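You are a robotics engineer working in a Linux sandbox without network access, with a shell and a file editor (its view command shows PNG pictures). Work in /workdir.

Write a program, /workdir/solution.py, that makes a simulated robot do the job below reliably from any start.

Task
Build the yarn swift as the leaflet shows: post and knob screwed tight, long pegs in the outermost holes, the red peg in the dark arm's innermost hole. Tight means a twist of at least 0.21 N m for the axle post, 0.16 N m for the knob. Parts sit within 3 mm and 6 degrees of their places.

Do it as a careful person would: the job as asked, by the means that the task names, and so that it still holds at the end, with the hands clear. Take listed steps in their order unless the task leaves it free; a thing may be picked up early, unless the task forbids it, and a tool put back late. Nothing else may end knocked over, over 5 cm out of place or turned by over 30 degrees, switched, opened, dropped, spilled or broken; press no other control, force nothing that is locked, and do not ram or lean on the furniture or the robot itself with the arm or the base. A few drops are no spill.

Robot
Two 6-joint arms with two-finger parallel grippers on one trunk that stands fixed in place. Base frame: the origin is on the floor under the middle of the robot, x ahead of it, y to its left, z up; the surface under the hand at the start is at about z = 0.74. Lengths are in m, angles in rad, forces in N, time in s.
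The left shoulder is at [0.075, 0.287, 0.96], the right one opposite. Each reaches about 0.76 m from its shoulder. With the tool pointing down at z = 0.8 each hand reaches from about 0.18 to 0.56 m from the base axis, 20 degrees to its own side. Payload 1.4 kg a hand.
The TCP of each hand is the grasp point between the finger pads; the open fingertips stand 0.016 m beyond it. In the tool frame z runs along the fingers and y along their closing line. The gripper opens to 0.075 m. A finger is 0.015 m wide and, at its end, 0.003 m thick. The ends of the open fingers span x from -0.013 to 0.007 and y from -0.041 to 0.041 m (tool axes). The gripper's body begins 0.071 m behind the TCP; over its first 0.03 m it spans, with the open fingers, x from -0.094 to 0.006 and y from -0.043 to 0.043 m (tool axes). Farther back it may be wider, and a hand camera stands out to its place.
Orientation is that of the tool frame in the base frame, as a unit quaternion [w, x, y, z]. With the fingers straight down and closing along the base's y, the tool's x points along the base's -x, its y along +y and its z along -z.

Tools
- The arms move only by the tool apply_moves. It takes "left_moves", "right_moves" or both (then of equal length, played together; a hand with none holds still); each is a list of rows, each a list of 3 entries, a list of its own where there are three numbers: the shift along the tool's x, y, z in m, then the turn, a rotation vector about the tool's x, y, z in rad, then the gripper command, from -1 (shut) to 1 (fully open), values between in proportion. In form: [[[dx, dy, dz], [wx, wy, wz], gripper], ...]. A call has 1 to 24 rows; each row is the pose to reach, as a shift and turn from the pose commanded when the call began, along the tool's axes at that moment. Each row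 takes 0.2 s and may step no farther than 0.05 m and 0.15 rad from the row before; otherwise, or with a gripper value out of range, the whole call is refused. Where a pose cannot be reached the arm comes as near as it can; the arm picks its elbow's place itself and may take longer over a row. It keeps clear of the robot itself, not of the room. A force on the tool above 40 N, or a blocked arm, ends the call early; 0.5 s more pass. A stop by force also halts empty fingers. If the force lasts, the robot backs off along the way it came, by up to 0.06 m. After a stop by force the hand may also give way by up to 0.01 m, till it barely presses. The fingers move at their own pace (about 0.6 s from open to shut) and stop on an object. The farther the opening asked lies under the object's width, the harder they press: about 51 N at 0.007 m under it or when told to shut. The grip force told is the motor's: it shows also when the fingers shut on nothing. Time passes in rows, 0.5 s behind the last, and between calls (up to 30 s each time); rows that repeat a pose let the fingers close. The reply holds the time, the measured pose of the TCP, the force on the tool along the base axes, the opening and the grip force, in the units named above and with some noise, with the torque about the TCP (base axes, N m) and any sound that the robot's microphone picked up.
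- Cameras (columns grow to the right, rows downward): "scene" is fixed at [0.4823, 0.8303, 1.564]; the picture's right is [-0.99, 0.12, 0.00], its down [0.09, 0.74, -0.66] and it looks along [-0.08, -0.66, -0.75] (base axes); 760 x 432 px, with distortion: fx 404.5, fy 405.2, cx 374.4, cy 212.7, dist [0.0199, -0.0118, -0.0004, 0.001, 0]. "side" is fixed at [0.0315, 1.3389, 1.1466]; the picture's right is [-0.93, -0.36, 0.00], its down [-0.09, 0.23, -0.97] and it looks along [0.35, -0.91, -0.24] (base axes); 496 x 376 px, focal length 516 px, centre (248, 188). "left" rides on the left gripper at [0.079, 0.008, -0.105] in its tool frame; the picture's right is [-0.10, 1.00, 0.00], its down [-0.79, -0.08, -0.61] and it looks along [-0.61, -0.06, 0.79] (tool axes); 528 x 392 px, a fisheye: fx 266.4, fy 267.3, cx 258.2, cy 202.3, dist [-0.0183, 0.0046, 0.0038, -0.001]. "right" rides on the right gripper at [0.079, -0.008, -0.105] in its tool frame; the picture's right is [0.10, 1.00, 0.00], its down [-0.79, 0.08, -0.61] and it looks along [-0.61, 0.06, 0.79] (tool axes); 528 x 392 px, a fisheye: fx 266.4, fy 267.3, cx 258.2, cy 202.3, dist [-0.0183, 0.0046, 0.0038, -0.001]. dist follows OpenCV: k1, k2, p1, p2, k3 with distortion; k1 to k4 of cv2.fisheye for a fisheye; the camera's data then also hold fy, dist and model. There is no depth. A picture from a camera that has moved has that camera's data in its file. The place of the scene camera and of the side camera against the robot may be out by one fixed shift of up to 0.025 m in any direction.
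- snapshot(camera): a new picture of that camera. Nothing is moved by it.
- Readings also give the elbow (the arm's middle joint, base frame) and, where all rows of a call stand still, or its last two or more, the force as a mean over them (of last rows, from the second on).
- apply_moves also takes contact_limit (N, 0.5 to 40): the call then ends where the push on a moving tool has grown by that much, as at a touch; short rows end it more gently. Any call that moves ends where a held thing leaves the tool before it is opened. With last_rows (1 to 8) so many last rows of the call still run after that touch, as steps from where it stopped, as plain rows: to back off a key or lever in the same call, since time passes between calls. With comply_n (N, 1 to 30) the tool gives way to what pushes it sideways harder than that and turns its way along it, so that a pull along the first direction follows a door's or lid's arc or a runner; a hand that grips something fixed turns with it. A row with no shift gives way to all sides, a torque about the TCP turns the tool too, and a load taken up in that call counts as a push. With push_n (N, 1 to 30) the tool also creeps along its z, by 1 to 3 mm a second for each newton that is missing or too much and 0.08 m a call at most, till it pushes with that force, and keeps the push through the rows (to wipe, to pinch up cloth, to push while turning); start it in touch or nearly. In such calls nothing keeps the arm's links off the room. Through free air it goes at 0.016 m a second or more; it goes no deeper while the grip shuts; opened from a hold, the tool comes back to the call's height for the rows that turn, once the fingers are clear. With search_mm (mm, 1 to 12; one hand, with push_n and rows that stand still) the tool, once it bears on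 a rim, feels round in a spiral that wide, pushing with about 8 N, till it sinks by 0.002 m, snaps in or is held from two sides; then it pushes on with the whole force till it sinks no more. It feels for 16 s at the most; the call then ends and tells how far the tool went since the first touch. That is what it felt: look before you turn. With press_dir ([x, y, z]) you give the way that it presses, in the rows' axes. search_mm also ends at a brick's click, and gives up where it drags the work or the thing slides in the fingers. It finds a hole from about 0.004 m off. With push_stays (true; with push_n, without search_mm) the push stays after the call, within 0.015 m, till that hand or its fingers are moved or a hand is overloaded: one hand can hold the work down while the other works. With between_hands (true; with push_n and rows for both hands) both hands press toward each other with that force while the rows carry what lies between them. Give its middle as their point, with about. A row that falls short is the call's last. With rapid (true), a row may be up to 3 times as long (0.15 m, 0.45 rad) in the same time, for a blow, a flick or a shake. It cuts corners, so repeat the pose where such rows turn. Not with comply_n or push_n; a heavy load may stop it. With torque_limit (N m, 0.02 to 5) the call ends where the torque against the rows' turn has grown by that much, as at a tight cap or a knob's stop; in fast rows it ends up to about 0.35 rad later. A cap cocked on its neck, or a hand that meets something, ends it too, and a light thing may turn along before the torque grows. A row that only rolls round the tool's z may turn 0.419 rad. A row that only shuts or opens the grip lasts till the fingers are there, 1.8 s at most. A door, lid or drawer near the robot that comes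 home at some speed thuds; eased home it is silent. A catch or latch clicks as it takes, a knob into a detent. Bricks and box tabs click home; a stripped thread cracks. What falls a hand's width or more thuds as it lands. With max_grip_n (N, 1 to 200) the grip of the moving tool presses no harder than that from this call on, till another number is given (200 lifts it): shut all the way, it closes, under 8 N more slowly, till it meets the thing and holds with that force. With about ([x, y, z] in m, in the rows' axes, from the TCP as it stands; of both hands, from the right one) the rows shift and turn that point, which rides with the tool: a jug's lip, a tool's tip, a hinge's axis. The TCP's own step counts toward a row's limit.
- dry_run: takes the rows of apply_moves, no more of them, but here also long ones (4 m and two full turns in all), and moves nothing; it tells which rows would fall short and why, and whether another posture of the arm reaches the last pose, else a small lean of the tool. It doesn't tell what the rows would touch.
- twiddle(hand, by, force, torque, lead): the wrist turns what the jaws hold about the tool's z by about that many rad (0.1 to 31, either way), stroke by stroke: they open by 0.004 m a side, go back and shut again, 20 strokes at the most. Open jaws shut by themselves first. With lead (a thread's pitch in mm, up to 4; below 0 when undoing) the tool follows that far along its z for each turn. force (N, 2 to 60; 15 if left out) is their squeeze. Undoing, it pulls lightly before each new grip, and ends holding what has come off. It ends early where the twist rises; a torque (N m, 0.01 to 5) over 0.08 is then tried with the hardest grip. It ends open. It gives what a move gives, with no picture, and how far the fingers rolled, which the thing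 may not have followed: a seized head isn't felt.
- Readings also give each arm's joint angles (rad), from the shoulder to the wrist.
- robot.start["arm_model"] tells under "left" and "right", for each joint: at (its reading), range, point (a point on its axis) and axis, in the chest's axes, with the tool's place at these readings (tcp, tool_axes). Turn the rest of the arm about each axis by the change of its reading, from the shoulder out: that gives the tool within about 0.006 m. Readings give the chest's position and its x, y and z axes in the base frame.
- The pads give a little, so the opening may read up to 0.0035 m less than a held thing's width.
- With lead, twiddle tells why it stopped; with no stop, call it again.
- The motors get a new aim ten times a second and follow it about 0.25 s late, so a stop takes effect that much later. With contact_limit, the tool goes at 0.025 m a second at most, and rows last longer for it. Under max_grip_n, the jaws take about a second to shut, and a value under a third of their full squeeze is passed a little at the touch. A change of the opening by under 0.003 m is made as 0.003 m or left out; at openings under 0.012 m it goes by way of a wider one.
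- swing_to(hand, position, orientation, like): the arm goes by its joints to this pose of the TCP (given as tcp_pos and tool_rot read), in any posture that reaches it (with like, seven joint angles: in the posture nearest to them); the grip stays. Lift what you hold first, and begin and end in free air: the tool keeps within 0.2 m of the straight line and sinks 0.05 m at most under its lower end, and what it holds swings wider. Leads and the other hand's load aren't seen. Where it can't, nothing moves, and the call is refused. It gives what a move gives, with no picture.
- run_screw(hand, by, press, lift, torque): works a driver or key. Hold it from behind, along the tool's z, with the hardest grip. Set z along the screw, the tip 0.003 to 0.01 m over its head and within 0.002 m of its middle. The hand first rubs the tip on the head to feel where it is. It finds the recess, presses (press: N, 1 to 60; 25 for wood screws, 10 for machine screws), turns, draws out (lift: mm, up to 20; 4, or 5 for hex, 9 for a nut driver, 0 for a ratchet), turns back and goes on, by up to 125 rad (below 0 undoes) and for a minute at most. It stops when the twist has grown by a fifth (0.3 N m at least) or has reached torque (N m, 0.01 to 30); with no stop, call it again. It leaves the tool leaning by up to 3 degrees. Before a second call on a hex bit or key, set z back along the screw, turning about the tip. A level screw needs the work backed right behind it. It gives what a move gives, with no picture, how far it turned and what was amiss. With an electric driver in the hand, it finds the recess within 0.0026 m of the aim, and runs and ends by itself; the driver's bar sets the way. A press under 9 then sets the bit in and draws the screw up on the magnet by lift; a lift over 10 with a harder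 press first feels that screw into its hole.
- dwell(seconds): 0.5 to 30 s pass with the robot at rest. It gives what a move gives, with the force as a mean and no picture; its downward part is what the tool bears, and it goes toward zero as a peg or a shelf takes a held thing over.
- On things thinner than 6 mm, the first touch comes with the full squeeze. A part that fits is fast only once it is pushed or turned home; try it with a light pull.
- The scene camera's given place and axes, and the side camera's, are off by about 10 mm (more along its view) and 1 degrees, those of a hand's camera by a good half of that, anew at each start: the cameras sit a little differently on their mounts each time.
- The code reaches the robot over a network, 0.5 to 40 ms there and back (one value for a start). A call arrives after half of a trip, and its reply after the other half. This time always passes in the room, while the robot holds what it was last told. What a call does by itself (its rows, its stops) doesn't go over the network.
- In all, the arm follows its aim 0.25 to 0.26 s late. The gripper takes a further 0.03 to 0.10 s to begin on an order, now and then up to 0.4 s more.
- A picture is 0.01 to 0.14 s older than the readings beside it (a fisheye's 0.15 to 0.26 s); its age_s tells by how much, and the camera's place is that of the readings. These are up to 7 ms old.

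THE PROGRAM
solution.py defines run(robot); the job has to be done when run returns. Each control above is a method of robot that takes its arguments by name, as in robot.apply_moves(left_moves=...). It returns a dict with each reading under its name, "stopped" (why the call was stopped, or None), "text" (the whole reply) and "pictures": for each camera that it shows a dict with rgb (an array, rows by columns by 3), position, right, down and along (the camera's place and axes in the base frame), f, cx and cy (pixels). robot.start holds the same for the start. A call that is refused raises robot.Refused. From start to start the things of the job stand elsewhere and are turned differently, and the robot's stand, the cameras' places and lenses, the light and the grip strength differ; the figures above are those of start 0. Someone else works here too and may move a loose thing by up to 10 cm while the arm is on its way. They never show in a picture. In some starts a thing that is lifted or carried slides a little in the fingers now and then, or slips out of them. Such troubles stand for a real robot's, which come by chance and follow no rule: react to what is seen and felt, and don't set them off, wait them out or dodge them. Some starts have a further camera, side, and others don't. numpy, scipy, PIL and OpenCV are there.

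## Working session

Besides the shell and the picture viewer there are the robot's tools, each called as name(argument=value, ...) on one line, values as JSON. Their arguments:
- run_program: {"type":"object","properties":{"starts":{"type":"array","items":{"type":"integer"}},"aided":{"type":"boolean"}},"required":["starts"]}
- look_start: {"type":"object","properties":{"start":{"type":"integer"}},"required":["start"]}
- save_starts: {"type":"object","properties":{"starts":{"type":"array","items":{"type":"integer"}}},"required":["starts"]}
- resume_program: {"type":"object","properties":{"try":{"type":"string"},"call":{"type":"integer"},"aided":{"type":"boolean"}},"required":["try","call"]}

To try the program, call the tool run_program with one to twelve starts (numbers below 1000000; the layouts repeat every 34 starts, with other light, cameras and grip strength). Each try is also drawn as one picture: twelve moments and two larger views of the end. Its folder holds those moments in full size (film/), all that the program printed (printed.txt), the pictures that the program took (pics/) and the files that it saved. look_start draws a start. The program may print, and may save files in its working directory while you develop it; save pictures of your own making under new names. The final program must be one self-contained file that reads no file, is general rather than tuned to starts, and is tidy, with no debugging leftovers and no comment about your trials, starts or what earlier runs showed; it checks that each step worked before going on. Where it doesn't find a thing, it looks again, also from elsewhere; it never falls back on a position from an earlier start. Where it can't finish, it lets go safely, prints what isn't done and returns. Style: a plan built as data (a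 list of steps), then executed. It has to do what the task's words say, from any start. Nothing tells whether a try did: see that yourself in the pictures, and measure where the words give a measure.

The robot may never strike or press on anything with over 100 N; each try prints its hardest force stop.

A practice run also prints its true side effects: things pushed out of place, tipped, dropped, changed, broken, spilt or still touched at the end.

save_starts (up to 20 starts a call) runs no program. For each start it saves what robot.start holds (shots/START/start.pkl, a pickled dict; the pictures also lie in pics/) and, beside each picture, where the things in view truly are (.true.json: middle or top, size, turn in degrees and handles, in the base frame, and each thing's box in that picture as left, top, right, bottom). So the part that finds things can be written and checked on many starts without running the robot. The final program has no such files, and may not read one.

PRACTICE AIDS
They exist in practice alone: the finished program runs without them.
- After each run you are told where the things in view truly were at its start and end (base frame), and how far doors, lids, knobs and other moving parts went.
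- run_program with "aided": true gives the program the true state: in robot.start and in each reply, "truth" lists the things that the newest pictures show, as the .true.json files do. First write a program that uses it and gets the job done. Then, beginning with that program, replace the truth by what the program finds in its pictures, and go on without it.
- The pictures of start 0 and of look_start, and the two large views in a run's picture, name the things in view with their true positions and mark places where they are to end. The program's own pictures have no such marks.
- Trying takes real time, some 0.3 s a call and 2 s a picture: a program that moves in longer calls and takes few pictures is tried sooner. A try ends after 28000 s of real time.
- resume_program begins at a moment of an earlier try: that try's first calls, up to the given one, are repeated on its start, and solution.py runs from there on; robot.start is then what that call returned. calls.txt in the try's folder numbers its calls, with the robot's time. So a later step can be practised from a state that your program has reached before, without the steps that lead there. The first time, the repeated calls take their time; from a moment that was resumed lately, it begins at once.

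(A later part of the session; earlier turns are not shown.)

```bash
cd /workdir && cat src/i_eyes.py src/j_grasps.py src/k_site.py src/l_hands.py
```

```text
# ---------------------------------------------------------------- looking

# Poses at which the hands rest and from which they look over the table: x, y, heading and tilt.
RESTS = {"left": (0.25, 0.46, 0.7, 0), "right": (0.26, -0.3, 0, 0)}
LOOKOUTS = {
    "left": [(0.27, 0.3, 0, 0), (0.3, 0.12, -1.6, 0), (0.42, 0.1, -0.55, 0.4), (0.46, 0.3, 0, 0.6),
             (0.42, 0.5, 0.5, 0.4), (0.3, 0.46, 1.5, 0), (0.4, 0.34, -1, 0.25)],
    "right": [(0.27, -0.28, 0, 0), (0.3, -0.12, 1.6, 0), (0.42, -0.1, 0.55, 0.4), (0.46, -0.26, 0, 0.6),
              (0.36, -0.22, -0.9, 0.2)],
}
CREEP = spread(0.7, 1.0)
SLIP = spread(5, 8)
NUDGED = spread((5, 5, 0), (0, 0, 4))


def lookout(x, y, yaw, tilt):
    return frame((x, y, 1.0), tool_axes(yaw, tilt))


class Eyes(Rig):
    """Finds the parts and keeps track of them."""

    def __init__(self, robot):
        super().__init__(robot)
        for arm in self.arms:
            arm.table_tone = table_tone(robot.start["pictures"][arm.name])

    def rest(self, arm):
        pose = lookout(*RESTS[arm.name])
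        if norm(offset(arm.pose, pose)) > 0.2 or norm(arm.pose[:3, 3] - pose[:3, 3]) > 0.03:
            self.go(arm, pose)

    def space(self, without=None):
        """For planning: what is in the way of a hand while the other one rests."""
        postures = [(arm, arm.joints_for(lookout(*RESTS[arm.name]))[0]) for arm in self.arms]
        return Space(self.room, self.obstacles(without), postures)

    def missing(self):
        return [part for part in self.parts.values() if part.root.state is None]

    def family(self, root):
        return [part for part in self.world.known() if part.root is root]

    def find_missing(self, views):
        for part in self.parts.values():
            if part.state is None and part.parent is None:
                if part.name not in IN_HOLDER or self.parts["holder"].state is not None:
                    find(self.world, views, part)
        self.take(self.reply)

    def survey(self):
        """Calibrates both arms on the long parts, maps the table and finds all parts."""
        world, views = self.world, []
        for arm in self.arms[::-1]:
            self.rest(arm)
        for arm in self.arms:
            for pose in LOOKOUTS[arm.name]:
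                self.go(arm, lookout(*pose))
                views.append(view := self.picture(arm))
                world.fit(view, [arm])
                view.mask_robot()
                world.fit(view, world.known())
                for part in self.missing():
                    if not part.shape.round:
                        find(world, [view], part)
            self.rest(arm)
        self.refit(views)
        for part in self.parts.values():
            world.forget(part)
        self.find_missing(views)
        self.refit(views)
        for view in views:
            self.room.add(view)
        self.room.map_edges(world.known())

    def locate(self):
        """Goes from lookout to lookout for as long as a part is missing."""
        views = []
        for arm in self.arms:
            for pose in LOOKOUTS[arm.name]:
                if self.missing() and not self.world.held_by(arm):
                    self.rest(self.world.other(arm))
                    self.go(arm, lookout(*pose))
                    views.append(self.look(arm))
                    self.find_missing(views)

    def refit(self, views):
        for view in views:
            self.world.revisit(view)
            self.world.fit(view, self.world.known())
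        self.take(self.reply)

    def verdict(self, view, part):
        """Whether a picture shows a part where it is thought to be; None if it can't tell."""
        share, length = self.world.support(view, [part]).get(part, (0, 0))
        table, in_view = coverage(view, part, BLUE)
        if length < (14 if part.shape.round else 45):
            return None
        if share < 0.35 or table > 0.3 and in_view > 0.3 and share < 0.6:
            return False
        return True if share > 0.5 else None

    def look(self, arm):
        """Corrects the belief by a new picture, and finds again what has moved."""
        world, view, held = self.world, self.picture(arm), self.world.held_by(arm)
        if held:
            if not self.grips(arm, held):
                raise Trouble(f"the {held.name} has slipped out")
            world.loosen(held, CREEP)
        roots = [part for part in world.known() if part.parent in (None, arm)]
        before = world.remember()
        world.fit(view, [part for part in world.known() if part.root in roots])
        astray = [root for root in roots if self.verdict(view, root) is False]
        if astray:
            world.recall(before)
            world.fit(view, [part for part in world.known() if part.root in roots and part.root not in astray])
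        for root in astray:
            self.follow_up(view, root)
        return view

    def follow_up(self, view, root):
        """Looks for a part near its place, then anywhere; forgets it if its place is bare."""
        world = self.world
        before, bare = world.remember(), coverage(view, root, BLUE)[0] > 0.3
        world.loosen(root, SLIP if root.parent else NUDGED)
        world.fit(view, self.family(root))
        if self.verdict(view, root):
            return
        world.recall(before)
        if root.parent is None:
            world.forget(root)
            if not find(world, [view], root) and not bare:
                world.recall(before)


# ---------------------------------------------------------------- choosing hands, grasps and regrasps

HOVER = 0.04
# Poses of a part that are all as good, how far above them it has to come in, and the largest
# angle between the fingers and the part's axis that will do.
Place = namedtuple("Place", "poses rise steepest", defaults=(HOVER, PI))
Hop = namedtuple("Hop", "arm grasp source target")
HOP_COST = 2.0
PAD = MM * np.array([(x, 0, z) for z in range(-24, 17) for x in range(int(0.9 * z) - 18, 8)])


def pinch(tilt, x, low, high):
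    """A grasp at x whose fingertips come down to low, with the pads centred on what lies below high."""
    axes = tool_axes(0, tilt)
    pad = PAD @ axes.T
    height = low - pad[:, 2].min()
    return frame((x - pad[pad[:, 2] + height < high, 0].mean(), 0, height), axes)


def grasps_for(shape):
    """Tool frames in the part's frame, and how much each is liked."""
    tilts = DEG * np.array([-30, -15, 0, 15, 30, 40, 46])
    if not shape.round:
        places = [x for x in (0, 0.035, -0.035, 0.06, -0.06, 0.085, -0.085, 0.11, -0.11)
                  if abs(x) < shape.length / 3]
        found = [(pinch(tilt, x, 3 * MM, shape.height), -10 * abs(x) - tilt ** 2) for x in places for tilt in tilts]
    elif shape.height < shape.width:
        found = [(pinch(tilt, 0, 1.5 * MM, shape.height), -tilt ** 2) for tilt in tilts]
    else:
        height = shape.body[1] - min(0.018, 0.4 * (shape.body[1] - shape.body[0]))
        found = [(frame(height * Z, tool_axes(0, tilt)) @ frame(-depth * Z), -0.5 * tilt ** 2 - 100 * depth)
                 for tilt in DEG * np.array([-60, -45, -30, -15, 0, 15, 30, 45, 60, 75, 90])
                 for depth in ((6 * MM,) if shape.width > 0.02 else (3 * MM, 11 * MM))]
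    frames, merits = map(np.array, zip(*found))
    return frames, merits - merits.max()


GRASPS = {shape: grasps_for(shape) for shape in SHAPES.values()}


def opening_for(shape):
    return shape.width + 0.02


def rise_over(shape, pose):
    return 0.06 if len(shape.stances) > 1 and lean(pose) < PI / 4 else HOVER


def stance_of(part):
    return part.shape.stances[-1 if lean(part.pose) > PI / 4 else 0]


def as_it_lies(shape, pose):
    return Place(equivalents(shape, pose), rise_over(shape, pose))


def equivalents(shape, pose):
    """The poses in which a part looks the same from outside."""
    if not shape.round:
        return np.array([pose, pose @ HALF_TURN])
    if lean(pose) < PI / 4:
        return pose @ frame(axes=spins(2, np.arange(24) * PI / 12))
    level = math.atan2(pose[2, 1], pose[2, 0])
    return pose @ frame(axes=spins(2, np.array([level, level + PI])))


def ease(arm, tools, rise):
    """How easily an arm reaches tool frames from above; minus infinity where it doesn't."""
    spare = np.minimum(*(freedom(*arm.joints_for(shifted(tools, height * Z))) for height in (0, rise)))
    return np.where(spare > 0.04, 3 * np.minimum(spare, 0.3) - 0.9, -np.inf)


def rate(space, arm, shape, place, grasps):
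    """Scores, by pose and grasp, for holding a part at a place."""
    tools = place.poses[:, None] @ grasps
    scores = np.where(-grasps[:, 2, 2] >= math.cos(place.steepest), ease(arm, tools, place.rise), -np.inf)
    for height in (0, place.rise / 2, place.rise):
        fit = np.isfinite(scores)
        if fit.any():
            joints = arm.joints_for(shifted(tools[fit], height * Z))[0]
            clearance = space.clearance(arm, joints, opening_for(shape), grazing=0.015)
            scores[fit] += np.where(clearance > 2 * MM, 30 * np.minimum(clearance - 0.012, 0), -np.inf)
    return scores


def balls_at(shape, poses):
    centres = apply(poses, shape.balls[:, :3])
    return np.concatenate([centres, 0 * centres[..., :1] + shape.balls[:, 3:]], -1)


def free_poses(space, shape):
    """Poses in which a part can be set down on the table, clear of everything."""
    spots = GRID[56:124:7, 80:290:8].reshape(-1, 3)
    found = []
    for stance in shape.stances:
        yaws = np.arange(0, 2 * PI if shape.round else PI, PI / 8 if stance.length else 7)
        poses = (frame(spots[:, None], spins(2, yaws)) @ stance.pose).reshape(-1, 4, 4)
        balls = balls_at(shape, poses)
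        on_table = space.room.read(space.room.inland, balls).min(1) > 0.02
        found.append(poses[on_table][space.around(balls[on_table]).min(1) > 0.02])
    return np.concatenate(found)


def rate_all(space, arms, shape, place):
    """Scores for all grasps of the first arm and then of the second."""
    grasps, merits = GRASPS[shape]
    return np.concatenate([rate(space, arm, shape, place, grasps).max(0) + merits / 2 for arm in arms])


def plan_hop(space, arms, part, source, goal, spots, direct=True):
    """The first pick and place of the best chain of at most three that brings a part to its goal.

    spots() lists places for a regrasp; they are rated by reach alone until a chain leads
    through them.
    """
    shape, places = part.shape, [source, goal]
    grasps, merits = GRASPS[shape]

    def rated(place):
        return rate_all(space, arms, shape, place)

    scores = np.array([rated(place) for place in places])
    if not np.isfinite(scores).any(1).all():
        return None
    chain = [0, 1]
    if not direct or (scores[0] + scores[1]).max() < -HOP_COST:
        places += spots()
        rough = [np.concatenate([ease(arm, place.poses[::1 + len(place.poses) // 8, None] @ grasps, place.rise).max(0)
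                                 + merits / 2 for arm in arms]) for place in places[2:]]
        scores, checked = np.vstack([scores] + rough), {0, 1}
        while (chain := best_chain(scores, direct)) and not checked.issuperset(chain):
            for index in set(chain) - checked:
                scores[index] = rated(places[index])
                checked.add(index)
    if not chain:
        return None
    which, grasp = divmod((scores[0] + scores[chain[1]]).argmax(), len(grasps))
    arm = arms[which]
    start = source.poses[rate(space, arm, shape, source, grasps[[grasp]]).argmax()]
    return Hop(arm, inv(part.pose) @ start @ grasps[grasp], source, places[chain[1]])


def best_chain(scores, direct):
    """Indices of places from the start (0) to the goal (1); scores are by place and grasp."""
    first, last = (scores + scores[0]).max(1), (scores + scores[1]).max(1)
    first[:2] = last[:2] = -np.inf
    via = (first + last).argmax()
    chains = [((scores[0] + scores[1]).max(), [0, 1]), (first[via] + last[via] - HOP_COST, [0, via, 1])]
    arrive, leave = scores + first[:, None], scores + last[:, None]
    grasp = (arrive.max(0) + leave.max(0)).argmax()
    chains.append((arrive[:, grasp].max() + leave[:, grasp].max() - 2 * HOP_COST,
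                   [0, arrive[:, grasp].argmax(), leave[:, grasp].argmax(), 1]))
    score, chain = max(chains[not direct:], key=lambda entry: entry[0])
    return chain if np.isfinite(score) else None


# ---------------------------------------------------------------- the swift, and where to build it

QUARTER_TURN = spins(2, PI / 2)
# A part's pose in the part that bears it, and how far above that the two first meet.
Seat = namedtuple("Seat", "parent local depth")
SEATS = {
    "foot": Seat("base", frame(axes=QUARTER_TURN), 0.024),
    "post": Seat("base", frame(0.024 * Z), 0.012),
    "washer 1": Seat("post", frame(0.045 * Z), 0.0495),
    "dark arm": Seat("post", frame(0.053 * Z), 0.0415),
    "light arm": Seat("dark arm", frame(axes=QUARTER_TURN), 0.0315),
    "washer 2": Seat("post", frame(0.073 * Z), 0.0215),
    "knob": Seat("post", frame(0.082 * Z), 0.0125),
}
OUTER_SEATS = [Seat(arm, frame((x, 0, 0.003)), 0.017)
               for arm in ("dark arm", "light arm") for x in (OUTER_HOLE, -OUTER_HOLE)]
INNER_SEATS = [Seat("dark arm", frame((INNER_HOLE, 0, 0.003)), 0.017)]
ROTOR_RADIUS = 0.211


def in_swift(name):
    """A part's pose in the base's frame when the swift is built."""
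    return frame() if name == "base" else in_swift(SEATS[name].parent) @ SEATS[name].local


def hinders(name, poses, sites):
    """Whether a loose part lies where parts that go in before it will be."""
    order = ["base", *SEATS, name]
    earlier = [other for other in order[:order.index(name)] if not SHAPES[other].round]
    if name != "base":
        earlier = set(earlier + ["foot"]) - {name}
    shape, gap = SHAPES[name], np.inf
    for other in earlier:
        local = apply(inv(sites @ in_swift(other)) @ poses, shape.balls[:, :3])
        column = SHAPES[other].bounds + [0, 0, 0, 0, 0, 1, 0]
        room_for_hand = 0.025 if shape.round and other.endswith("arm") else 0
        gap = np.minimum(gap, (distance_to(local, column) - shape.balls[:, 3]).min(-1) - room_for_hand)
    return gap


def from_shoulder(points, side):
    return norm(points[..., :2] - [0.06, 0.3 * side])


def choose_site(world, room):
    """A pose for the base where the rotor can turn, both hands can work and little is in the way."""
    base, holder = world.parts["base"], world.parts["holder"]
    sites = frame(GRID[77:98:2, 164:250:3].reshape(-1, 1, 3), spins(2, np.arange(12) * PI / 12))
    sites = np.concatenate([base.pose[None], sites.reshape(-1, 4, 4)])
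    hubs, pegs = sites[:, :3, 3], apply(holder.pose, [slot[:3, 3] for slot in IN_HOLDER.values()])
    space = Space(room, [part for part in world.known() if part.root is holder])
    feet, rotor = (np.concatenate([balls_at(SHAPES[name], sites @ in_swift(name)) for name in names], 1)
                   for names in (("base", "foot"), ("dark arm", "light arm")))
    free_radius = np.minimum(hubs[:, 0] - SHELF[0] - SHELF[3], norm(hubs[:, None, :2] - pegs[:, :2]).min(1) - 0.008)

    def excess(values, limit, scale):
        return (np.maximum(0, values - limit) / scale) ** 2

    cost = 0.8 * (np.arange(len(sites)) > 0)
    cost += excess(ROTOR_RADIUS + 0.024, free_radius, 0.005)
    cost += excess(0.045, np.minimum(space.around(rotor).min(1), space.around(feet).min(1)), 0.014)
    cost += excess(0.02, room.read(room.inland, feet).min(1), 0.006)
    cost += excess(from_shoulder(hubs, 1), 0.37, 0.02) + excess(from_shoulder(hubs, -1), 0.58, 0.04)
    for name in SEATS:
        gap = hinders(name, world.parts[name].pose, sites)
        cost += np.clip((0.025 - gap) / 0.01, 0, 1) * (0.8 if SHAPES[name].round else 1.5)
    return sites[cost.argmin()]


# ---------------------------------------------------------------- picking and placing

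# What the pads leave open of a gripped part's pose, in the tool's axes.
BETWEEN_PADS = spread((np.inf, 0.3, np.inf), (0.3, np.inf, 0.3))
JOSTLED = spread((1, 1, 0), (0, 0, 0.7))


class Hands(Eyes):
    """Takes parts up and sets them down."""

    def reach_for(self, arm, part, grasp, rise):
        """Brings the open fingers down around a part, looking on the way."""
        spots, descent = part.shape.balls[:, :3], Descent(self, arm)
        planned = apply(part.pose, spots)

        def tool(height):
            if part.root.state is None or norm(apply(part.pose, spots) - planned).max() > 0.012:
                raise Trouble(f"the {part.name} has moved")
            return shifted(part.pose @ grasp, height * Z)

        self.rest(self.world.other(arm))
        self.openings[arm] = opening_for(part.shape)
        self.go(arm, tool(rise))
        self.look(arm)
        descent.through_air(tool(0.02))
        self.look(arm)
        descent.through_air(tool(0.005))
        descent.to(tool(0), pace=0.001)

    def close_on(self, arm, part):
        self.shut_hand(arm)
        if not self.grips(arm, part):
            raise Trouble(f"the fingers missed the {part.name}")

    def pick(self, part, hop):
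        world, arm = self.world, hop.arm
        self.reach_for(arm, part, hop.grasp, hop.source.rise)
        self.close_on(arm, part)
        world.attach(part, arm)
        world.loosen(part, spread((1, 3, 1), (2, 1, 2)))
        world.pin(part, inv(hop.grasp), BETWEEN_PADS)
        self.slide(arm, shifted(self.aimed(arm), hop.source.rise * Z), pace=0.006)
        self.look(arm)

    def let_go(self, arm, part, parent, rise):
        """Opens the fingers and lifts them off."""
        self.world.attach(part, parent)
        self.open_hand(arm)
        self.lift(arm, rise)

    def ratings(self, arm, part, place):
        """Scores for the poses of a place, with the part held as it is."""
        return rate(self.space(), arm, part.shape, place, inv(part.local)[None])[:, 0]

    def best_pose(self, arm, part, place):
        scores = self.ratings(arm, part, place)
        if not np.isfinite(scores).any():
            raise Trouble(f"the {part.name} can't be brought there as it is held")
        return place.poses[scores.argmax()]

    def put_down(self, arm, part, place):
        pose, descent = self.best_pose(arm, part, place), Descent(self, arm)
        self.rest(self.world.other(arm))
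        self.go(arm, shifted(pose, place.rise * Z) @ inv(part.local))
        self.look(arm)
        descent.through_air(shifted(pose, 0.012 * Z) @ inv(part.local))
        descent.to(shifted(pose, -0.004 * Z) @ inv(part.local))
        self.let_go(arm, part, None, rise_over(part.shape, pose))
        self.world.loosen(part, spread(2, 3))
        lay(self.world, part, stance_of(part))
        self.look(arm)

    def recover(self):
        """After a trouble: opens the hands that carry nothing and raises both."""
        for arm in self.arms:
            part = self.world.held_by(arm)
            if part and not self.grips(arm, part):
                self.world.forget(part)
            with suppress(Trouble):
                self.resync(arm)
                if not self.world.held_by(arm):
                    self.open_hand(arm)
                if arm.pose[2, 3] < 0.97:
                    self.lift(arm, 0.065, pace=0.006)
                    self.look(arm)
```

```bash
cd /workdir && cat src/m_fitting.py src/n_builder.py src/z_plan.py
```

```text
# ---------------------------------------------------------------- fitting parts into their seats

SEARCH = [np.zeros(3)] * 2 + [radius * MM * spins(2, 2.4 * k)[:, 0]
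                              for k, radius in enumerate(np.linspace(0.7, 2.2, 10))]
# Height of the TCP over a screw's underside while it is turned.
SCREW_GRIP = {POST: 0.034, KNOB: 0.022}
# The angle by which the rotor tips between its washers when one arm is pressed down.
ROTOR_PLAY = 3.3 * DEG
ROTOR_BUMPED = spread(0, (0.2, 0.2, 3))


def place_at(parts, part, seat):
    pose = parts[seat.parent].pose @ seat.local
    return Place(equivalents(part.shape, pose), seat.depth + 0.02, 10 * DEG if part.shape in SCREW_GRIP else PI)


class Fitting(Descent):
    """Brings a held part down into a seat; where it catches, it is lifted and tried a little aside."""

    def __init__(self, rig, arm, part, seat, pose):
        super().__init__(rig, arm)
        self.part, self.seat, self.parent = part, seat, rig.parts[seat.parent]
        self.local, self.tipped = inv(self.parent.pose) @ pose, frame()
        self.aside, self.tries = np.zeros(3), iter(SEARCH)

    def home(self):
        if self.parent.root.state is None:
            raise Trouble(f"the {self.parent.name} has moved")
        return self.parent.pose @ self.tipped @ self.local

    def tool(self, height):
        return shifted(self.home(), self.aside + height * Z) @ inv(self.part.local)

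    def height(self):
        return (self.part.pose - self.home())[2, 3]

    def approach(self):
        self.rig.rest(self.rig.world.other(self.arm))
        self.rig.go(self.arm, self.tool(self.seat.depth + 0.025))
        self.rig.look(self.arm)
        self.through_air(self.tool(self.seat.depth + 0.014))
        self.through_air(self.tool(self.seat.depth + 0.005))
        self.rig.look(self.arm)

    def look_again(self):
        self.aside = next(self.tries, None)
        if self.aside is None:
            raise Trouble(f"the {self.part.name} doesn't go in")
        self.rig.world.loosen(self.parent.root, JOSTLED / 3)
        self.rig.look(self.arm)

    def lower(self, enough=1.2 * MM):
        """For a loose fit."""
        self.approach()
        lift = 0.017
        while (before := self.height()) > enough:
            miss = self.to(self.tool(max(before - 0.011, -0.005)), lift, 0.0015)
            self.rig.note("lower", offset(self.home(), self.part.pose), self.aside)
            lift = 0
            if self.height() > max(enough, before - 0.003):
                self.learn(miss * [1, 1, 0, 0, 0, 0])
                self.look_again()
                lift = 0.019
        self.rig.world.loosen(self.parent.root, JOSTLED)

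    def press(self, forces):
        """Presses for as long as the part sinks, and harder while it isn't home."""
        for force in forces:
            before = np.inf
            while self.height() < before - 0.7 * MM:
                before = self.height()
                self.rig.slide(self.arm, self.arm.bearing_down(self.tool(before), force), pace=0.003)
                self.rig.note("press", force, offset(self.home(), self.part.pose), self.rig.reading(self.arm, "contact_force"))
            if self.height() < 2.5 * MM:
                return

    def plug(self):
        """For a peg's tight fit in the rotor, which first tips as far as it can."""
        self.approach()
        outward, depth = unit(self.local[:3, 3] * [1, 1, 0]), self.seat.depth
        force = 11
        while True:
            self.to(self.tool(depth - 0.002), 0.008, 0.0015)
            self.tipped = frame(axes=rot(ROTOR_PLAY * np.cross(Z, outward)))
            self.to(self.tool(depth - 0.006))
            self.press([force])
            if self.height() < depth - 0.006:
                break
            self.tipped, force = frame(), min(force + 1, 16)
            self.to(self.tool(depth + 0.008))
            self.rig.world.loosen(self.rig.parts["dark arm"], ROTOR_BUMPED)
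            self.look_again()
            self.through_air(self.tool(depth + 0.004))
        if self.height() > 2.5 * MM:
            self.press([14, 17, 20])
        self.tipped, self.aside = frame(), np.zeros(3)
        self.rig.slide(self.arm, self.tool(0.002), pace=0.003)
        self.rig.world.loosen(self.rig.parts["dark arm"], ROTOR_BUMPED)
        self.rig.world.loosen(self.parent.root, JOSTLED)


class Fitter(Hands):
    """Screws, turns the rotor and checks seats."""

    def confirm(self, arm, part, seat):
        """Checks by a picture that a part which was let go sits in its seat."""
        turn = heading(inv(seat.local) @ part.local)
        local = seat.local @ frame(axes=spins(2, turn if part.shape.round else turn - wrap(turn, PI)))
        self.world.loosen(part, spread(2, 2))
        view = self.look(arm)
        miss = offset(local, part.local)
        self.note("seat", part.name, miss, self.verdict(view, part))
        if norm(miss[:3]) > 3 * MM or norm(miss[3:]) > 4 * DEG or self.verdict(view, part) is False:
            raise Trouble(f"the {part.name} isn't in its seat")
        self.world.pin(part, local, spread(0.2, 0.2))
        if part.shape.round:
            part.state = seat.local

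    def turning_range(self, arm, part, seat, grasp):
        """The pose from which a screw can be turned farthest clockwise, and that angle."""
        place = place_at(self.parts, part, seat)
        scores = rate(self.space(part), arm, part.shape, place, grasp[None])[:, 0]
        good = scores > scores.max() - 0.6
        runs = [np.argmin(np.r_[good[start::-1], good[:start:-1]]) for start in range(len(good))]
        if max(runs) < 4:
            raise Trouble("there is no room to turn the hand")
        return place.poses[np.argmax(runs)], (max(runs) - 1) * 2 * PI / len(good)

    def stroke(self, arm, part, seat, span, wanted):
        """Turns a gripped screw clockwise by span, bearing down on it. Tells whether it got tight."""
        axis = apply(self.parts[seat.parent].pose, seat.local[:3, 3])
        yaw, height = heading(arm.pose), arm.pose[2, 3] - axis[2]

        def tool(angle, force):
            return arm.bearing_down(frame(axis + height * Z, tool_axes(yaw + PI - angle)), force)

        self.slide(arm, tool(0, 12), pace=0.004)
        free = self.trace(arm, tool(np.r_[np.arange(0.1, span, 0.1), span], 12), torque_limit=0.12)
        angle, twists = span / 2 + wrap(yaw - heading(arm.pose) - span / 2), [0, 0]
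        self.note("stroke", angle, self.reading(arm, "moment"), self.reading(arm, "contact_force"), offset(tool(angle, 0), arm.pose), height)
        while not free and angle < span and np.mean(twists[-2:]) < wanted:
            angle += 0.03
            self.slide(arm, tool(angle, 24), pace=0.005)
            twists.append(self.reading(arm, "moment")[2])
        if not free:
            self.note("twists", np.round(twists, 2).tolist(), self.reading(arm, "contact_force"), offset(tool(angle, 0), arm.pose))
        self.slide(arm, frame(axis + (height + 0.002) * Z, tool_axes(heading(arm.pose) + PI)), pace=0.005)
        return np.mean(twists[-2:]) >= wanted

    def screw_down(self, arm, part, seat, wanted):
        """Turns a screw that stands on its thread until it takes the twist wanted."""
        world, grasp = self.world, frame(SCREW_GRIP[part.shape] * Z, DOWN)
        start, span = self.turning_range(arm, part, seat, grasp)
        yaw = heading(start)
        if arm not in self.shut:
            self.reach_for(arm, part, inv(part.pose) @ frame(part.pose[:3, 3], start[:3, :3]) @ grasp, HOVER)
            self.close_on(arm, part)
        for _ in range(25):
            left = span + wrap(heading(arm.pose) + PI - yaw + span / 2) - span / 2
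            tight = self.stroke(arm, part, seat, left, wanted)
            self.open_hand(arm)
            world.loosen(part.root, JOSTLED)
            world.loosen(part, spread((0, 0, 1), 0))
            if tight:
                return
            back = span / 2 + wrap(yaw - PI - heading(arm.pose) - span / 2)
            self.trace(arm, frame(part.pose[:3, 3], spins(2, yaw - np.r_[np.arange(back, 0, -0.12), 0, 0])) @ grasp)
            self.look(arm)
            self.slide(arm, frame(part.pose[:3, 3], spins(2, yaw)) @ grasp)
            self.close_on(arm, part)
        raise Trouble(f"the {part.name} doesn't get tight")

    def rotor_angle(self):
        return heading(inv(self.parts["base"].pose) @ self.parts["dark arm"].pose)

    def spin_belief(self, angle):
        rotor = self.parts["dark arm"]
        rotor.state = frame(axes=spins(2, angle)) @ rotor.state

    @contextmanager
    def rotor_turned(self, angle):
        """For planning: the belief with the rotor turned on by an angle."""
        self.spin_belief(angle)
        yield
        self.spin_belief(-angle)

    def plan_sweep(self, angle):
        """The best hand, bar and grasp with which to lead the rotor through an angle."""
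        options = []
        for bar in (self.parts["dark arm"], self.parts["light arm"]):
            grasps, merits = GRASPS[bar.shape]
            radii = np.abs(grasps[:, 0, 3])
            grasps, merits = grasps[radii > 0.05], (merits + 25 * radii)[radii > 0.05]
            for arm in self.arms:
                scores = 0
                for share in np.linspace(0, 1, 6):
                    with self.rotor_turned(share * angle):
                        place = as_it_lies(bar.shape, bar.pose)
                        scores = np.minimum(scores, rate(self.space(), arm, bar.shape, place, grasps))
                way, index = np.unravel_index((scores + merits).argmax(), scores.shape)
                options.append((scores[way, index] + merits[index], arm, bar, (frame(), HALF_TURN)[way] @ grasps[index]))
        return max(options, key=lambda option: option[0])

    def sweep(self, angle):
        """Leads the rotor round with the fingers astride one of its arms."""
        for angle in (angle, angle / 2):
            score, arm, bar, grasp = self.plan_sweep(angle)
            if np.isfinite(score):
                break
        else:
            raise Trouble("no hand can turn the rotor")
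        self.note("sweep", angle / DEG, arm.name, bar.name, grasp[:3, 3], score)
        self.reach_for(arm, bar, grasp, HOVER)
        self.open_hand(arm, bar.shape.width + 0.004)
        hub, start = bar.pose[:3, 3], arm.pose
        angles = np.r_[strung([0], [angle + math.copysign(0.04, angle)], 0.05)[1:, 0], angle + math.copysign(0.04, angle)]
        aim = self.aimed(arm)
        self.trace(arm, [turned(aim, hub, step * Z) for step in angles])
        self.spin_belief(heading(arm.pose @ inv(start)))
        self.open_hand(arm, opening_for(bar.shape))
        self.lift(arm, HOVER)
        self.world.loosen(self.parts["dark arm"], ROTOR_BUMPED)
        self.world.loosen(bar.root, JOSTLED)
        self.look(arm)

    def turn_rotor(self, target, tolerance):
        """Turns the rotor until the dark arm stands at an angle to the base."""
        for _ in range(7):
            angle = wrap(target - self.rotor_angle())
            self.note("rotor", angle / DEG)
            if abs(angle) < tolerance:
                return
            self.sweep(angle / math.ceil(abs(angle) / (0.6 * PI)))
        raise Trouble("the rotor doesn't stay where it is turned")

    def note(self, *what):
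        pass


# ---------------------------------------------------------------- the steps

class Builder(Fitter):
    """The kinds of step. Each goes on from whatever state the belief tells and checks its result."""

    def __init__(self, robot):
        super().__init__(robot)
        self.site, self.holes = None, {}

    def spots(self, space, part):
        """Places on the table where a part is in nobody's way."""
        poses = free_poses(space, part.shape)
        return [as_it_lies(part.shape, pose) for pose in poses[hinders(part.name, poses, self.site) > 0.025]]

    def plan(self, part, goal, direct=True):
        space, source = self.space(part), as_it_lies(part.shape, part.pose)
        if part.name in SEATS and part.parent:
            source = source._replace(rise=SEATS[part.name].depth + 0.02)
        return plan_hop(space, self.arms, part, source, goal, lambda: self.spots(space, part), direct)

    def set_aside(self, arm, part):
        """Puts a held part down at a free place near by."""
        places = self.spots(self.space(part), part)
        places.sort(key=lambda place: norm(place.poses[0, :3, 3] - part.pose[:3, 3]))
        for place in places:
            if self.ratings(arm, part, place).max() > -1:
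                return self.put_down(arm, part, place)
        raise Trouble(f"there is no place for the {part.name}")

    def empty_hands(self):
        for arm in self.arms:
            if part := self.world.held_by(arm):
                self.set_aside(arm, part)

    def goal_for(self, part):
        if part.name == "base":
            return as_it_lies(BASE, self.site)
        return place_at(self.parts, part, SEATS[part.name])._replace(
            poses=equivalents(part.shape, self.site @ in_swift(part.name)))

    def bring(self, part, goal):
        """Gets a part into a hand that can take it to its goal, and tells which hand."""
        for _ in range(6):
            if part.parent in self.arms:
                if np.isfinite(self.ratings(part.parent, part, goal)).any():
                    return part.parent
                self.set_aside(part.parent, part)
            hop = self.plan(part, goal)
            if hop is None:
                raise Trouble(f"no hand can take the {part.name} there")
            self.note("hop", part.name, hop.arm.name, hop.grasp[:3, 3], lean(hop.grasp), hop.target.poses[0][:3, 3])
            self.pick(part, hop)
            if hop.target is not goal:
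                self.put_down(hop.arm, part, hop.target)
        raise Trouble(f"the {part.name} doesn't stay in the hand as needed")

    def prepare(self, part):
        """Finds what is missing and takes loose parts off the site."""
        self.locate()
        for needed in (part, self.parts["base"]):
            if needed.root.state is None:
                raise Trouble(f"the {needed.name} isn't to be seen")
        if part.name != "base":
            self.site = self.parts["base"].pose
        for other in self.world.known():
            loose = other.parent is None and other.name in SEATS and other is not part
            if (loose or other is part is self.parts["foot"] and not other.parent) and hinders(other.name, other.pose, self.site) < 0.012:
                self.empty_hands()
                hop = self.plan(other, self.goal_for(other), direct=False)
                if hop:
                    self.note("aside", other.name, hop.arm.name, hop.target.poses[0][:3, 3])
                    self.pick(other, hop)
                    self.put_down(hop.arm, other, hop.target)

    def look_around(self):
        self.survey()
        self.locate()
        if self.missing():
            raise Trouble("not found: " + ", ".join(part.name for part in self.missing()))
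        self.site = choose_site(self.world, self.room)

    def set_out(self, name):
        base = self.parts[name]
        self.prepare(base)

        def off_site():
            miss = offset(self.site, base.pose)
            return base.parent or norm(miss[:2]) > 0.008 or abs(wrap(heading(base.pose) - heading(self.site), PI)) > 5 * DEG

        if off_site():
            goal = self.goal_for(base)
            self.put_down(self.bring(base, goal), base, goal)
        if base.state is None or off_site():
            raise Trouble("the base isn't at its site")

    def fitting(self, part, seat):
        arm = self.bring(part, place_at(self.parts, part, seat))
        return Fitting(self, arm, part, seat, self.best_pose(arm, part, place_at(self.parts, part, seat)))

    def fit(self, name):
        part, seat = self.parts[name], SEATS[name]
        self.prepare(part)
        fitting = self.fitting(part, seat)
        fitting.lower()
        self.let_go(fitting.arm, part, fitting.parent, seat.depth + 0.02)
        if self.parts["dark arm"].parent and name != "dark arm":
            self.world.loosen(self.parts["dark arm"], ROTOR_BUMPED / 3)
        self.confirm(fitting.arm, part, seat)

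    def screw(self, name, twist):
        part, seat = self.parts[name], SEATS[name]
        self.prepare(part)
        arm = self.world.arms["left"]
        if part.parent is not self.parts[seat.parent]:
            arm = self.bring(part, place_at(self.parts, part, seat))
            start, _ = self.turning_range(arm, part, seat, inv(part.local))
            fitting = Fitting(self, arm, part, seat, start)
            fitting.lower(seat.depth - 0.004)
            self.world.attach(part, fitting.parent)
        self.screw_down(arm, part, seat, twist)
        self.lift(arm, 0.05)
        self.confirm(arm, part, seat)

    def choose_hole(self, part, seats):
        """A free hole and the quarter of the rotor's turn at which the peg goes in best."""
        options = []
        for target in np.arange(4) * PI / 2:
            angle = wrap(target - self.rotor_angle())
            with self.rotor_turned(angle):
                space = self.space(part)
                source = rate_all(space, self.arms, part.shape, as_it_lies(part.shape, part.pose))
                for seat in seats:
                    if not any(seat is taken for taken in self.holes.values()):
                        goal = rate_all(space, self.arms, part.shape, place_at(self.parts, part, seat))
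                        score = max((source + goal).max(), goal.max() - 3 * HOP_COST) - 0.15 * abs(angle)
                        options.append((score, target, seat))
        self.note("holes", sorted(round(option[0], 1) for option in options)[-4:])
        return max(options, key=lambda option: option[0])[1:]

    def plug(self, name, seats):
        part = self.parts[name]
        self.prepare(part)
        if part.root is self.parts["base"]:
            self.press_again(part, self.holes[name])
            return
        self.holes.pop(name, None)
        target, seat = self.choose_hole(part, seats)
        if abs(wrap(target - self.rotor_angle())) > 10 * DEG:
            self.empty_hands()
            self.turn_rotor(target, 10 * DEG)
        self.holes[name] = seat
        fitting = self.fitting(part, seat)
        fitting.plug()
        self.let_go(fitting.arm, part, fitting.parent, 0.05)
        self.confirm(fitting.arm, part, seat)

    def square_rotor(self):
        self.turn_rotor(self.rotor_angle() - wrap(self.rotor_angle(), PI), 3 * DEG)

    def withdraw(self):
        self.empty_hands()
        for arm in self.arms:
            self.rest(arm)


# ---------------------------------------------------------------- the job

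Step = namedtuple("Step", "text action arguments")
# The twists lie well above those asked for, since the joints' friction is read with them.
PLAN = [
    Step("find the parts", "look_around", ()),
    Step("set out the base", "set_out", ("base",)),
    Step("cross the foot over the base", "fit", ("foot",)),
    Step("screw the axle post tight", "screw", ("post", 0.36)),
    Step("put the first washer on", "fit", ("washer 1",)),
    Step("put the dark arm on", "fit", ("dark arm",)),
    Step("cross the light arm over it", "fit", ("light arm",)),
    Step("put the second washer on", "fit", ("washer 2",)),
    Step("screw the knob tight", "screw", ("knob", 0.31)),
    *[Step(f"press {name} into an outermost hole", "plug", (name, OUTER_SEATS)) for name in LONG_PEGS],
    Step("press the red peg into the dark arm's innermost hole", "plug", ("red peg", INNER_SEATS)),
    Step("turn the arms in line with the base", "square_rotor", ()),
    Step("take the hands clear", "withdraw", ()),
]
ATTEMPTS = 6


def carry_out(builder, step):
    for _ in range(ATTEMPTS):
        try:
            getattr(builder, step.action)(*step.arguments)
            return True
        except Trouble as trouble:
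            print(f"{step.text}: {trouble}")
            builder.recover()
    return False


def run(robot):
    builder = Builder(robot)
    for number, step in enumerate(PLAN):
        if not carry_out(builder, step):
            carry_out(builder, PLAN[-1])
            print("Not done:", "; ".join(step.text for step in PLAN[number:-1]))
            return
    print("The swift is built.")
```

```bash
cd /workdir && cat dev.py x.py fake.py build.py km.py t10.py t11.py t7.py
```

```text
import sys; sys.path.insert(0,'/workdir')
import swift as S
from swift import *
import json,glob,pickle,time
from mont import mont
np.set_printoptions(precision=3,suppress=True,linewidth=220)
def things(s):
    th={}
    for f in glob.glob(f'/workdir/shots/{s%34}/pics/*.true.json'):
        for t in json.load(open(f))['things']: th[(t['name'],tuple(t['centre']))]=t
    return list(th.values())
NAMES={'swift base':'base','cross foot':'foot','dark arm':'dark arm','light arm':'light arm','peg holder':'holder','knob':'knob','axle post':'post','short peg':'red peg'}
def truthposes(th):
    out={}; k={'glide washer':0,'long peg':0}
    for t in sorted(th,key=lambda t:t['centre'][0]):
        n=t['name']; c=t['centre']; y=np.radians(t['yaw'])
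        if n in k: k[n]+=1; name=n.replace('glide ','')+f' {k[n]}'
        elif n in NAMES: name=NAMES[n]
        else: continue
        if n=='axle post' and t['tilt']>45: T=frame(c,rot(Z*y)@LYING)@frame((0,0,-.047))
        else: T=frame((c[0],c[1],t['foot_top_z'][0]),rot(Z*(y+(PI/2 if n=='peg holder' else 0))))
        out[name]=T
    return out
def shots(run):
    L=pickle.load(open(run+'/log.pkl','rb')); out=[]; last=None
    for l in L:
        if 'left_tcp_pos' in l[2]: last=l[2]
        if l[0]=='snapshot': out.append((l[1]['camera'],last,l[2]['pic']))
    return out
def q6(r,h): return np.delete(r[h+'_joint angles'],2)
def draw(w,v,k=2,targets=None,mask=True):
    im=np.clip(v.image*(0.6+0.4*v.clear[...,None] if mask else 1),0,255).astype(np.uint8)
    im=cv2.resize(im[...,::-1],None,fx=k,fy=k,interpolation=cv2.INTER_CUBIC)
    for t,(m,_) in w.matches(v,targets or w.known(),2.0).items():
        for p,ok in zip(m.pixels,(m.strength>0)&(np.abs(m.shifts)<1.2)): cv2.circle(im,tuple(np.round(((p+.5)*k-.5)*16).astype(int).tolist()),10,(0,255,0) if ok else (0,0,255),-1,cv2.LINE_AA,4)
    return im
class Log:
    """robot proxy that records calls"""
    def __init__(s,robot):
        s.r=robot; s.Refused=robot.Refused; s.start=robot.start; s.log=[('start',{},{k:v for k,v in robot.start.items() if k!='pictures'})]; s.n=0
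        s.log[0][2]['pictures']={k:s.pack(v) for k,v in robot.start.get('pictures',{}).items() if k in SIDES}
    def pack(s,p): return dict(p,rgb=cv2.imencode('.png',p['rgb'])[1])
    def __getattr__(s,name):
        f=getattr(s.r,name)
        def g(**k):
            s.n+=1
            try: r=f(**k)
            except s.Refused as e: s.log.append((name,k,{'refused':str(e)})); raise
            e=dict(r); e['pictures']={c:s.pack(p) for c,p in (r.get('pictures') or {}).items()}; s.log.append((name,k,e)); return r
        return g
    def save(s): pickle.dump(s.log,open('log.pkl','wb'))
def unpack(e):
    e=dict(e); e['pictures']={c:dict(p,rgb=cv2.imdecode(p['rgb'],1)) for c,p in e.get('pictures',{}).items()}; return e
class Replay:
    class Refused(Exception): pass
    def __init__(s,run): s.log=pickle.load(open(run+'/log.pkl','rb')); s.start=unpack(s.log[0][2]); s.n=0
    def __getattr__(s,name):
        def g(**k):
            s.n+=1; n,kk,e=s.log[s.n]; assert n==name,(s.n,n,name)
            if 'refused' in e: raise s.Refused(e['refused'])
            return unpack(e)
        return g
def mmdeg(t): return np.round(t*([1000]*3+[57.3]*3),1)

class _P(pickle.Pickler):
    def persistent_id(s,o):
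        if isinstance(o,Shape): return next(k for k,v in SHAPES.items() if v is o)
        if isinstance(o,(Log,Replay)): return 'robot'
class _U(pickle.Unpickler):
    def persistent_load(s,k): return s.robot if k=='robot' else SHAPES[k]
def save(job,f): _P(open(f,'wb')).dump(job.__dict__)
def load(cls,f,robot=None):
    u=_U(open(f,'rb')); u.robot=robot; job=cls.__new__(cls); job.__dict__.update(u.load()); return job
from dev import *
import traceback
class Job(Builder):
    def note(s,*w): print(f'[{s.robot.n}]',*[mmdeg(x) if isinstance(x,np.ndarray) and x.shape==(6,) else round(float(x),3) if isinstance(x,float) else x for x in w],flush=True)
    def look(s,arm):
        v=super().look(arm); cv2.imwrite(f'k{s.robot.n:04d}.jpg',draw(s.world,v,2))
        held=s.world.held_by(arm); tr=s.robot.log[-1][2].get('truth')
        if held: s.note('  held',held.name,offset(getattr(s,'was',{}).get(held.name,held.local),held.local),s.world.support(v,[held]).get(held)and np.round(s.world.support(v,[held])[held],2)); s.was={held.name:held.local}
        else: s.was={}
        return v
    def follow_up(s,v,root):
        s.note('ASTRAY',root.name,np.round(list(s.world.support(v,[root]).values()),2),np.round(coverage(v,root,BLUE),2),root.pose[:3,3]); super().follow_up(v,root); s.note('   ->',None if root.state is None else root.pose[:3,3])
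    def send(s,arm,aims,**o):
        ok=super().send(arm,aims,**o)
        if not ok and not o: s.note('STOP',s.reply['stopped'],[l for l in s.reply['text'].split('\n') if not l.startswith(('left_','right_','chest','time'))])
        return ok
    def mark(s,name): save(s,name+'.pkl'); print('MARK',name,'call',s.robot.n,flush=True)
def resume(robot,f,n):
    L=Log(robot); j=load(Job,'/workdir/runs/'+f+'.pkl',L); L.n=n; j.take(robot.start); return L,j
def go(robot,src=None,n=0,first=0,last=99):
    t0=time.time(); L,j=resume(robot,src,n) if src else (L:=Log(robot),Job(L)); tr=[]
    try:
        for i,step in list(enumerate(PLAN))[first:last]:
            for k in range(ATTEMPTS):
                try: getattr(j,step.action)(*step.arguments); break
                except Trouble as e: print(f'[{L.n}] TROUBLE',step.text,':',e,flush=True); tr.append(f'{L.n} {e}'); j.recover()
            else: print('GAVE UP',step.text); tr.append('GAVE UP'); carry_out(j,PLAN[-1]); break
            j.mark(f's{i+1}')
    finally: L.save(); print('\n'*12+f'END calls {L.n} real {time.time()-t0:.0f}s cpu {time.process_time():.0f}s',tr)
"""kinematic dry run of the whole plan on a layout's truth"""
from t7 import *
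import traceback
class Fake(Builder):
    def __init__(s,start,verbose=False):
        s.world,s.room=fake(start); s.arms,s.parts=list(s.world.arms.values()),s.world.parts
        s.aims,s.openings,s.shut={},dict.fromkeys(s.arms,FULL_GAP),set(); s.site,s.holes=None,{}; s.v=verbose; s.log=[]; s.reply={}; s.worst=1
        for a in s.arms: s.resync(a)
    def survey(s): pass
    def note(s,*w):
        if w[0] in('hop','aside','sweep','holes','drag'): s.log.append(w)
        if s.v and w[0] not in('lower','press','seat'): print(*w)
    def reading(s,a,n): return np.zeros(3)
    def look(s,a): return None
    def verdict(s,v,p): return True
    def confirm(s,a,p,seat):
        t=heading(inv(seat.local)@p.local); p.state=seat.local@frame(axes=spins(2,0 if p.shape.round else t-wrap(t,PI)))
    def grips(s,a,p): return True
    def stroke(s,a,p,seat,span,w): s.log.append(('span',round(float(span),1))); return True
    def send(s,a,aims,**o):
        j,st=backward(a.side,aims); steps=inv(np.r_[[s.aims[a]],aims[:-1]])@aims
        assert norm(steps[:,:3,3]).max()<.05 and norm(rotvec(steps)).max()<.15,'step'
        if freedom(j,st).min()<-.02: s.log.append(('LIMIT',freedom(j,st).min().round(2),traceback.extract_stack()[-3].name,traceback.extract_stack()[-4].name))
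        s.world.move_arm(a,j[-1]); s.aims[a]=aims[-1]; p=s.world.held_by(a); a.gap=(p.shape.width if p else .03) if a in s.shut else s.openings[a]; return True
def press(s,forces): s.rig.slide(s.arm,s.tool(0))
Fitting.press=press
def one(st,verbose=False):
    t=time.time(); j=Fake(st,verbose); ok='ok'
    for step in PLAN:
        try: getattr(j,step.action)(*step.arguments)
        except Trouble as e:
            ok=f'FAIL {step.text}: {e}'
            if verbose: traceback.print_exc()
            break
    c=lambda k:sum(w[0]==k for w in j.log)
    print(st,f'{time.time()-t:.0f}s site',j.site[:2,3].round(2),round(heading(j.site)/DEG),'hops',c('hop'),'aside',c('aside'),'drag',c('drag'),'sweeps',c('sweep'),'span',[w[1] for w in j.log if w[0]=='span'],'holes',[float(w[1][-1]) for w in j.log if w[0]=='holes'],[w for w in j.log if w[0]=='LIMIT'][:2],ok,flush=True)
    return j
if __name__=='__main__':
    if len(sys.argv)==2: one(int(sys.argv[1]),True)
    else:
        from multiprocessing import Pool
        def f(s): one(s)
        Pool(2).map(f,[int(a) for a in sys.argv[1:]] or range(34),1)
import glob,sys
src=''.join(open(f).read() for f in sorted(glob.glob('/workdir/src/[a-z]_*.py')))
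open('/workdir/swift.py','w').write(src)
if 'final' in sys.argv: open('/workdir/solution.py','w').write(src)
import cv2,sys,glob
from mont import mont
run=sys.argv[1]; ims=[]
for k in sys.argv[2:]:
    im=cv2.imread(f'/workdir/runs/{run}/k{int(k):04d}.jpg'); cv2.putText(im,k,(10,40),0,1.2,(0,255,255),2); ims.append(im[:660])
n=len(ims); mont(ims,'/workdir/v/a.png',min(n,2 if n<5 else 3),.9 if n<5 else .6)
from dev import *
def survey_views(run,upto=60):
    """replays the survey's pictures through the present code"""
    R=Replay(run); j=Eyes(R); w=j.world; views=[]
    for n,k,e in R.log[1:upto]:
        if n=='snapshot' and len(views)<12:
            a=w.arms[k['camera']]; v=View(unpack(e)['pictures'][a.name],a,w.other(a)); views.append(v); w.fit(v,[a]); v.mask_robot(); w.fit(v,w.known())
            for p in j.missing():
                if not p.shape.round: find(w,[v],p)
        elif 'left_tcp_pos' in e: j.take(e)
    j.refit(views)
    for p in j.parts.values(): w.forget(p)
    j.find_missing(views); j.refit(views); return j,views
if __name__=='__main__':
    j,views=survey_views('runs/023_start2'); w=j.world; print([p.name for p in j.missing()])
    for st in POST.stances: print([ (g[:2,3],round(heading(g)/DEG)) for g in guesses(views,POST,st,6)])
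    P=np.array([[.31,-.326,.755]]); vs=sorted(views,key=lambda v:v.distance(P))[:4]; ims=[]
    for v in vs: w.revisit(v); w.fit(v,w.known()); ims.append(draw(w,v,2)[:660])
    mont(ims,'v/a.png',2,.9)
    L=pickle.load(open('runs/023_start4/log.pkl','rb'))
    for i in range(19,26): 
        n,k,e=L[i]; print(i,n,list(k)[:1],e.get('right_tcp_pos'),e.get('right_joint angles'),e.get('left_tcp_pos'),e.get('left_joint angles'))
from fake import *
import swift
ims=[]
for s in map(int,sys.argv[1:]):
    j=one(s); im=plot(j.world,j.room,j.site,str(s)); ims.append(im)
    for n,p in j.parts.items():
        if p.parent is None and apply(p.pose,p.shape.balls[:,:3])[:,0].mean()<.25 or p.parent in j.arms: print('    ',n,p.pose[:3,3],'axis',p.pose[:3,2 if p.shape.round else 0],p.parent and p.parent.name)
mont(ims,'v/a.png',4,1.1)
from dev import *
from lay import px
def fake(s):
    """a world built from the truth"""
    w=World(SHAPES); TP=truthposes(things(s)); room=Room(); x,y=GRID[...,0],GRID[...,1]
    for n,T in TP.items(): w.put(w.parts[n],None,T,spread(1,1))
    for n in IN_HOLDER: w.attach(w.parts[n],w.parts['holder'])
    room.table=(x>0.19)&(x<0.9)&(y>-.5)&(y<.8)
    for t in things(s):
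        if t['name']=='leaflet': room.table&=distance_to(apply(inv(frame(t['centre'],spins(2,np.radians(t['yaw'])))),GRID),np.array([0,0,0,.21,.097,1,0]))>0; room.table&=~((x>t['centre'][0])&(abs(y-t['centre'][1])<.2))
    room.map_edges(w.known())
    for a in w.arms.values(): w.move_arm(a,backward(a.side,lookout(*RESTS[a.name]))[0])
    return w,room
def paint(im,shape,T,col,fill=True):
    P=cv2.convexHull(np.array([px(*p[:2]) for p in apply(T,shape.edges[:,0])])); cv2.fillPoly(im,[P],col) if fill else cv2.polylines(im,[P],True,col)
COL={'base':(0,0,255),'foot':(0,160,255),'dark arm':(20,40,90),'light arm':(120,200,220),'holder':(0,150,0),'post':(255,0,255),'knob':(0,0,0),'washer 1':(255,160,0),'washer 2':(255,160,0)}
def plot(w,room,site,tag):
    im=np.full((300,420,3),200,np.uint8)
    for p in GRID[room.inland>0]: cv2.circle(im,px(*p[:2]),1,(255,255,255),-1)
    cv2.line(im,px(.16,.45),px(.16,-.45),(0,0,0),1)
    for n,c in COL.items(): paint(im,SHAPES[n],w.parts[n].pose,c)
    for n in ('base','foot','dark arm','light arm'): paint(im,SHAPES[n],site@in_swift(n),COL[n],False)
    cv2.putText(im,tag,(5,20),0,.5,(0,0,0),1); return im
if __name__=='__main__':
    ims=[]
    for s in range(34):
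        w,room=fake(s); t=time.time(); site=choose_site(w,room)
        ims.append(plot(w,room,site,f'{s} '+','.join(n for n in SEATS if hinders(n,w.parts[n].pose,site)<.015)))
    print(time.time()-t); mont(ims,'v/a.png',6,.75)
```

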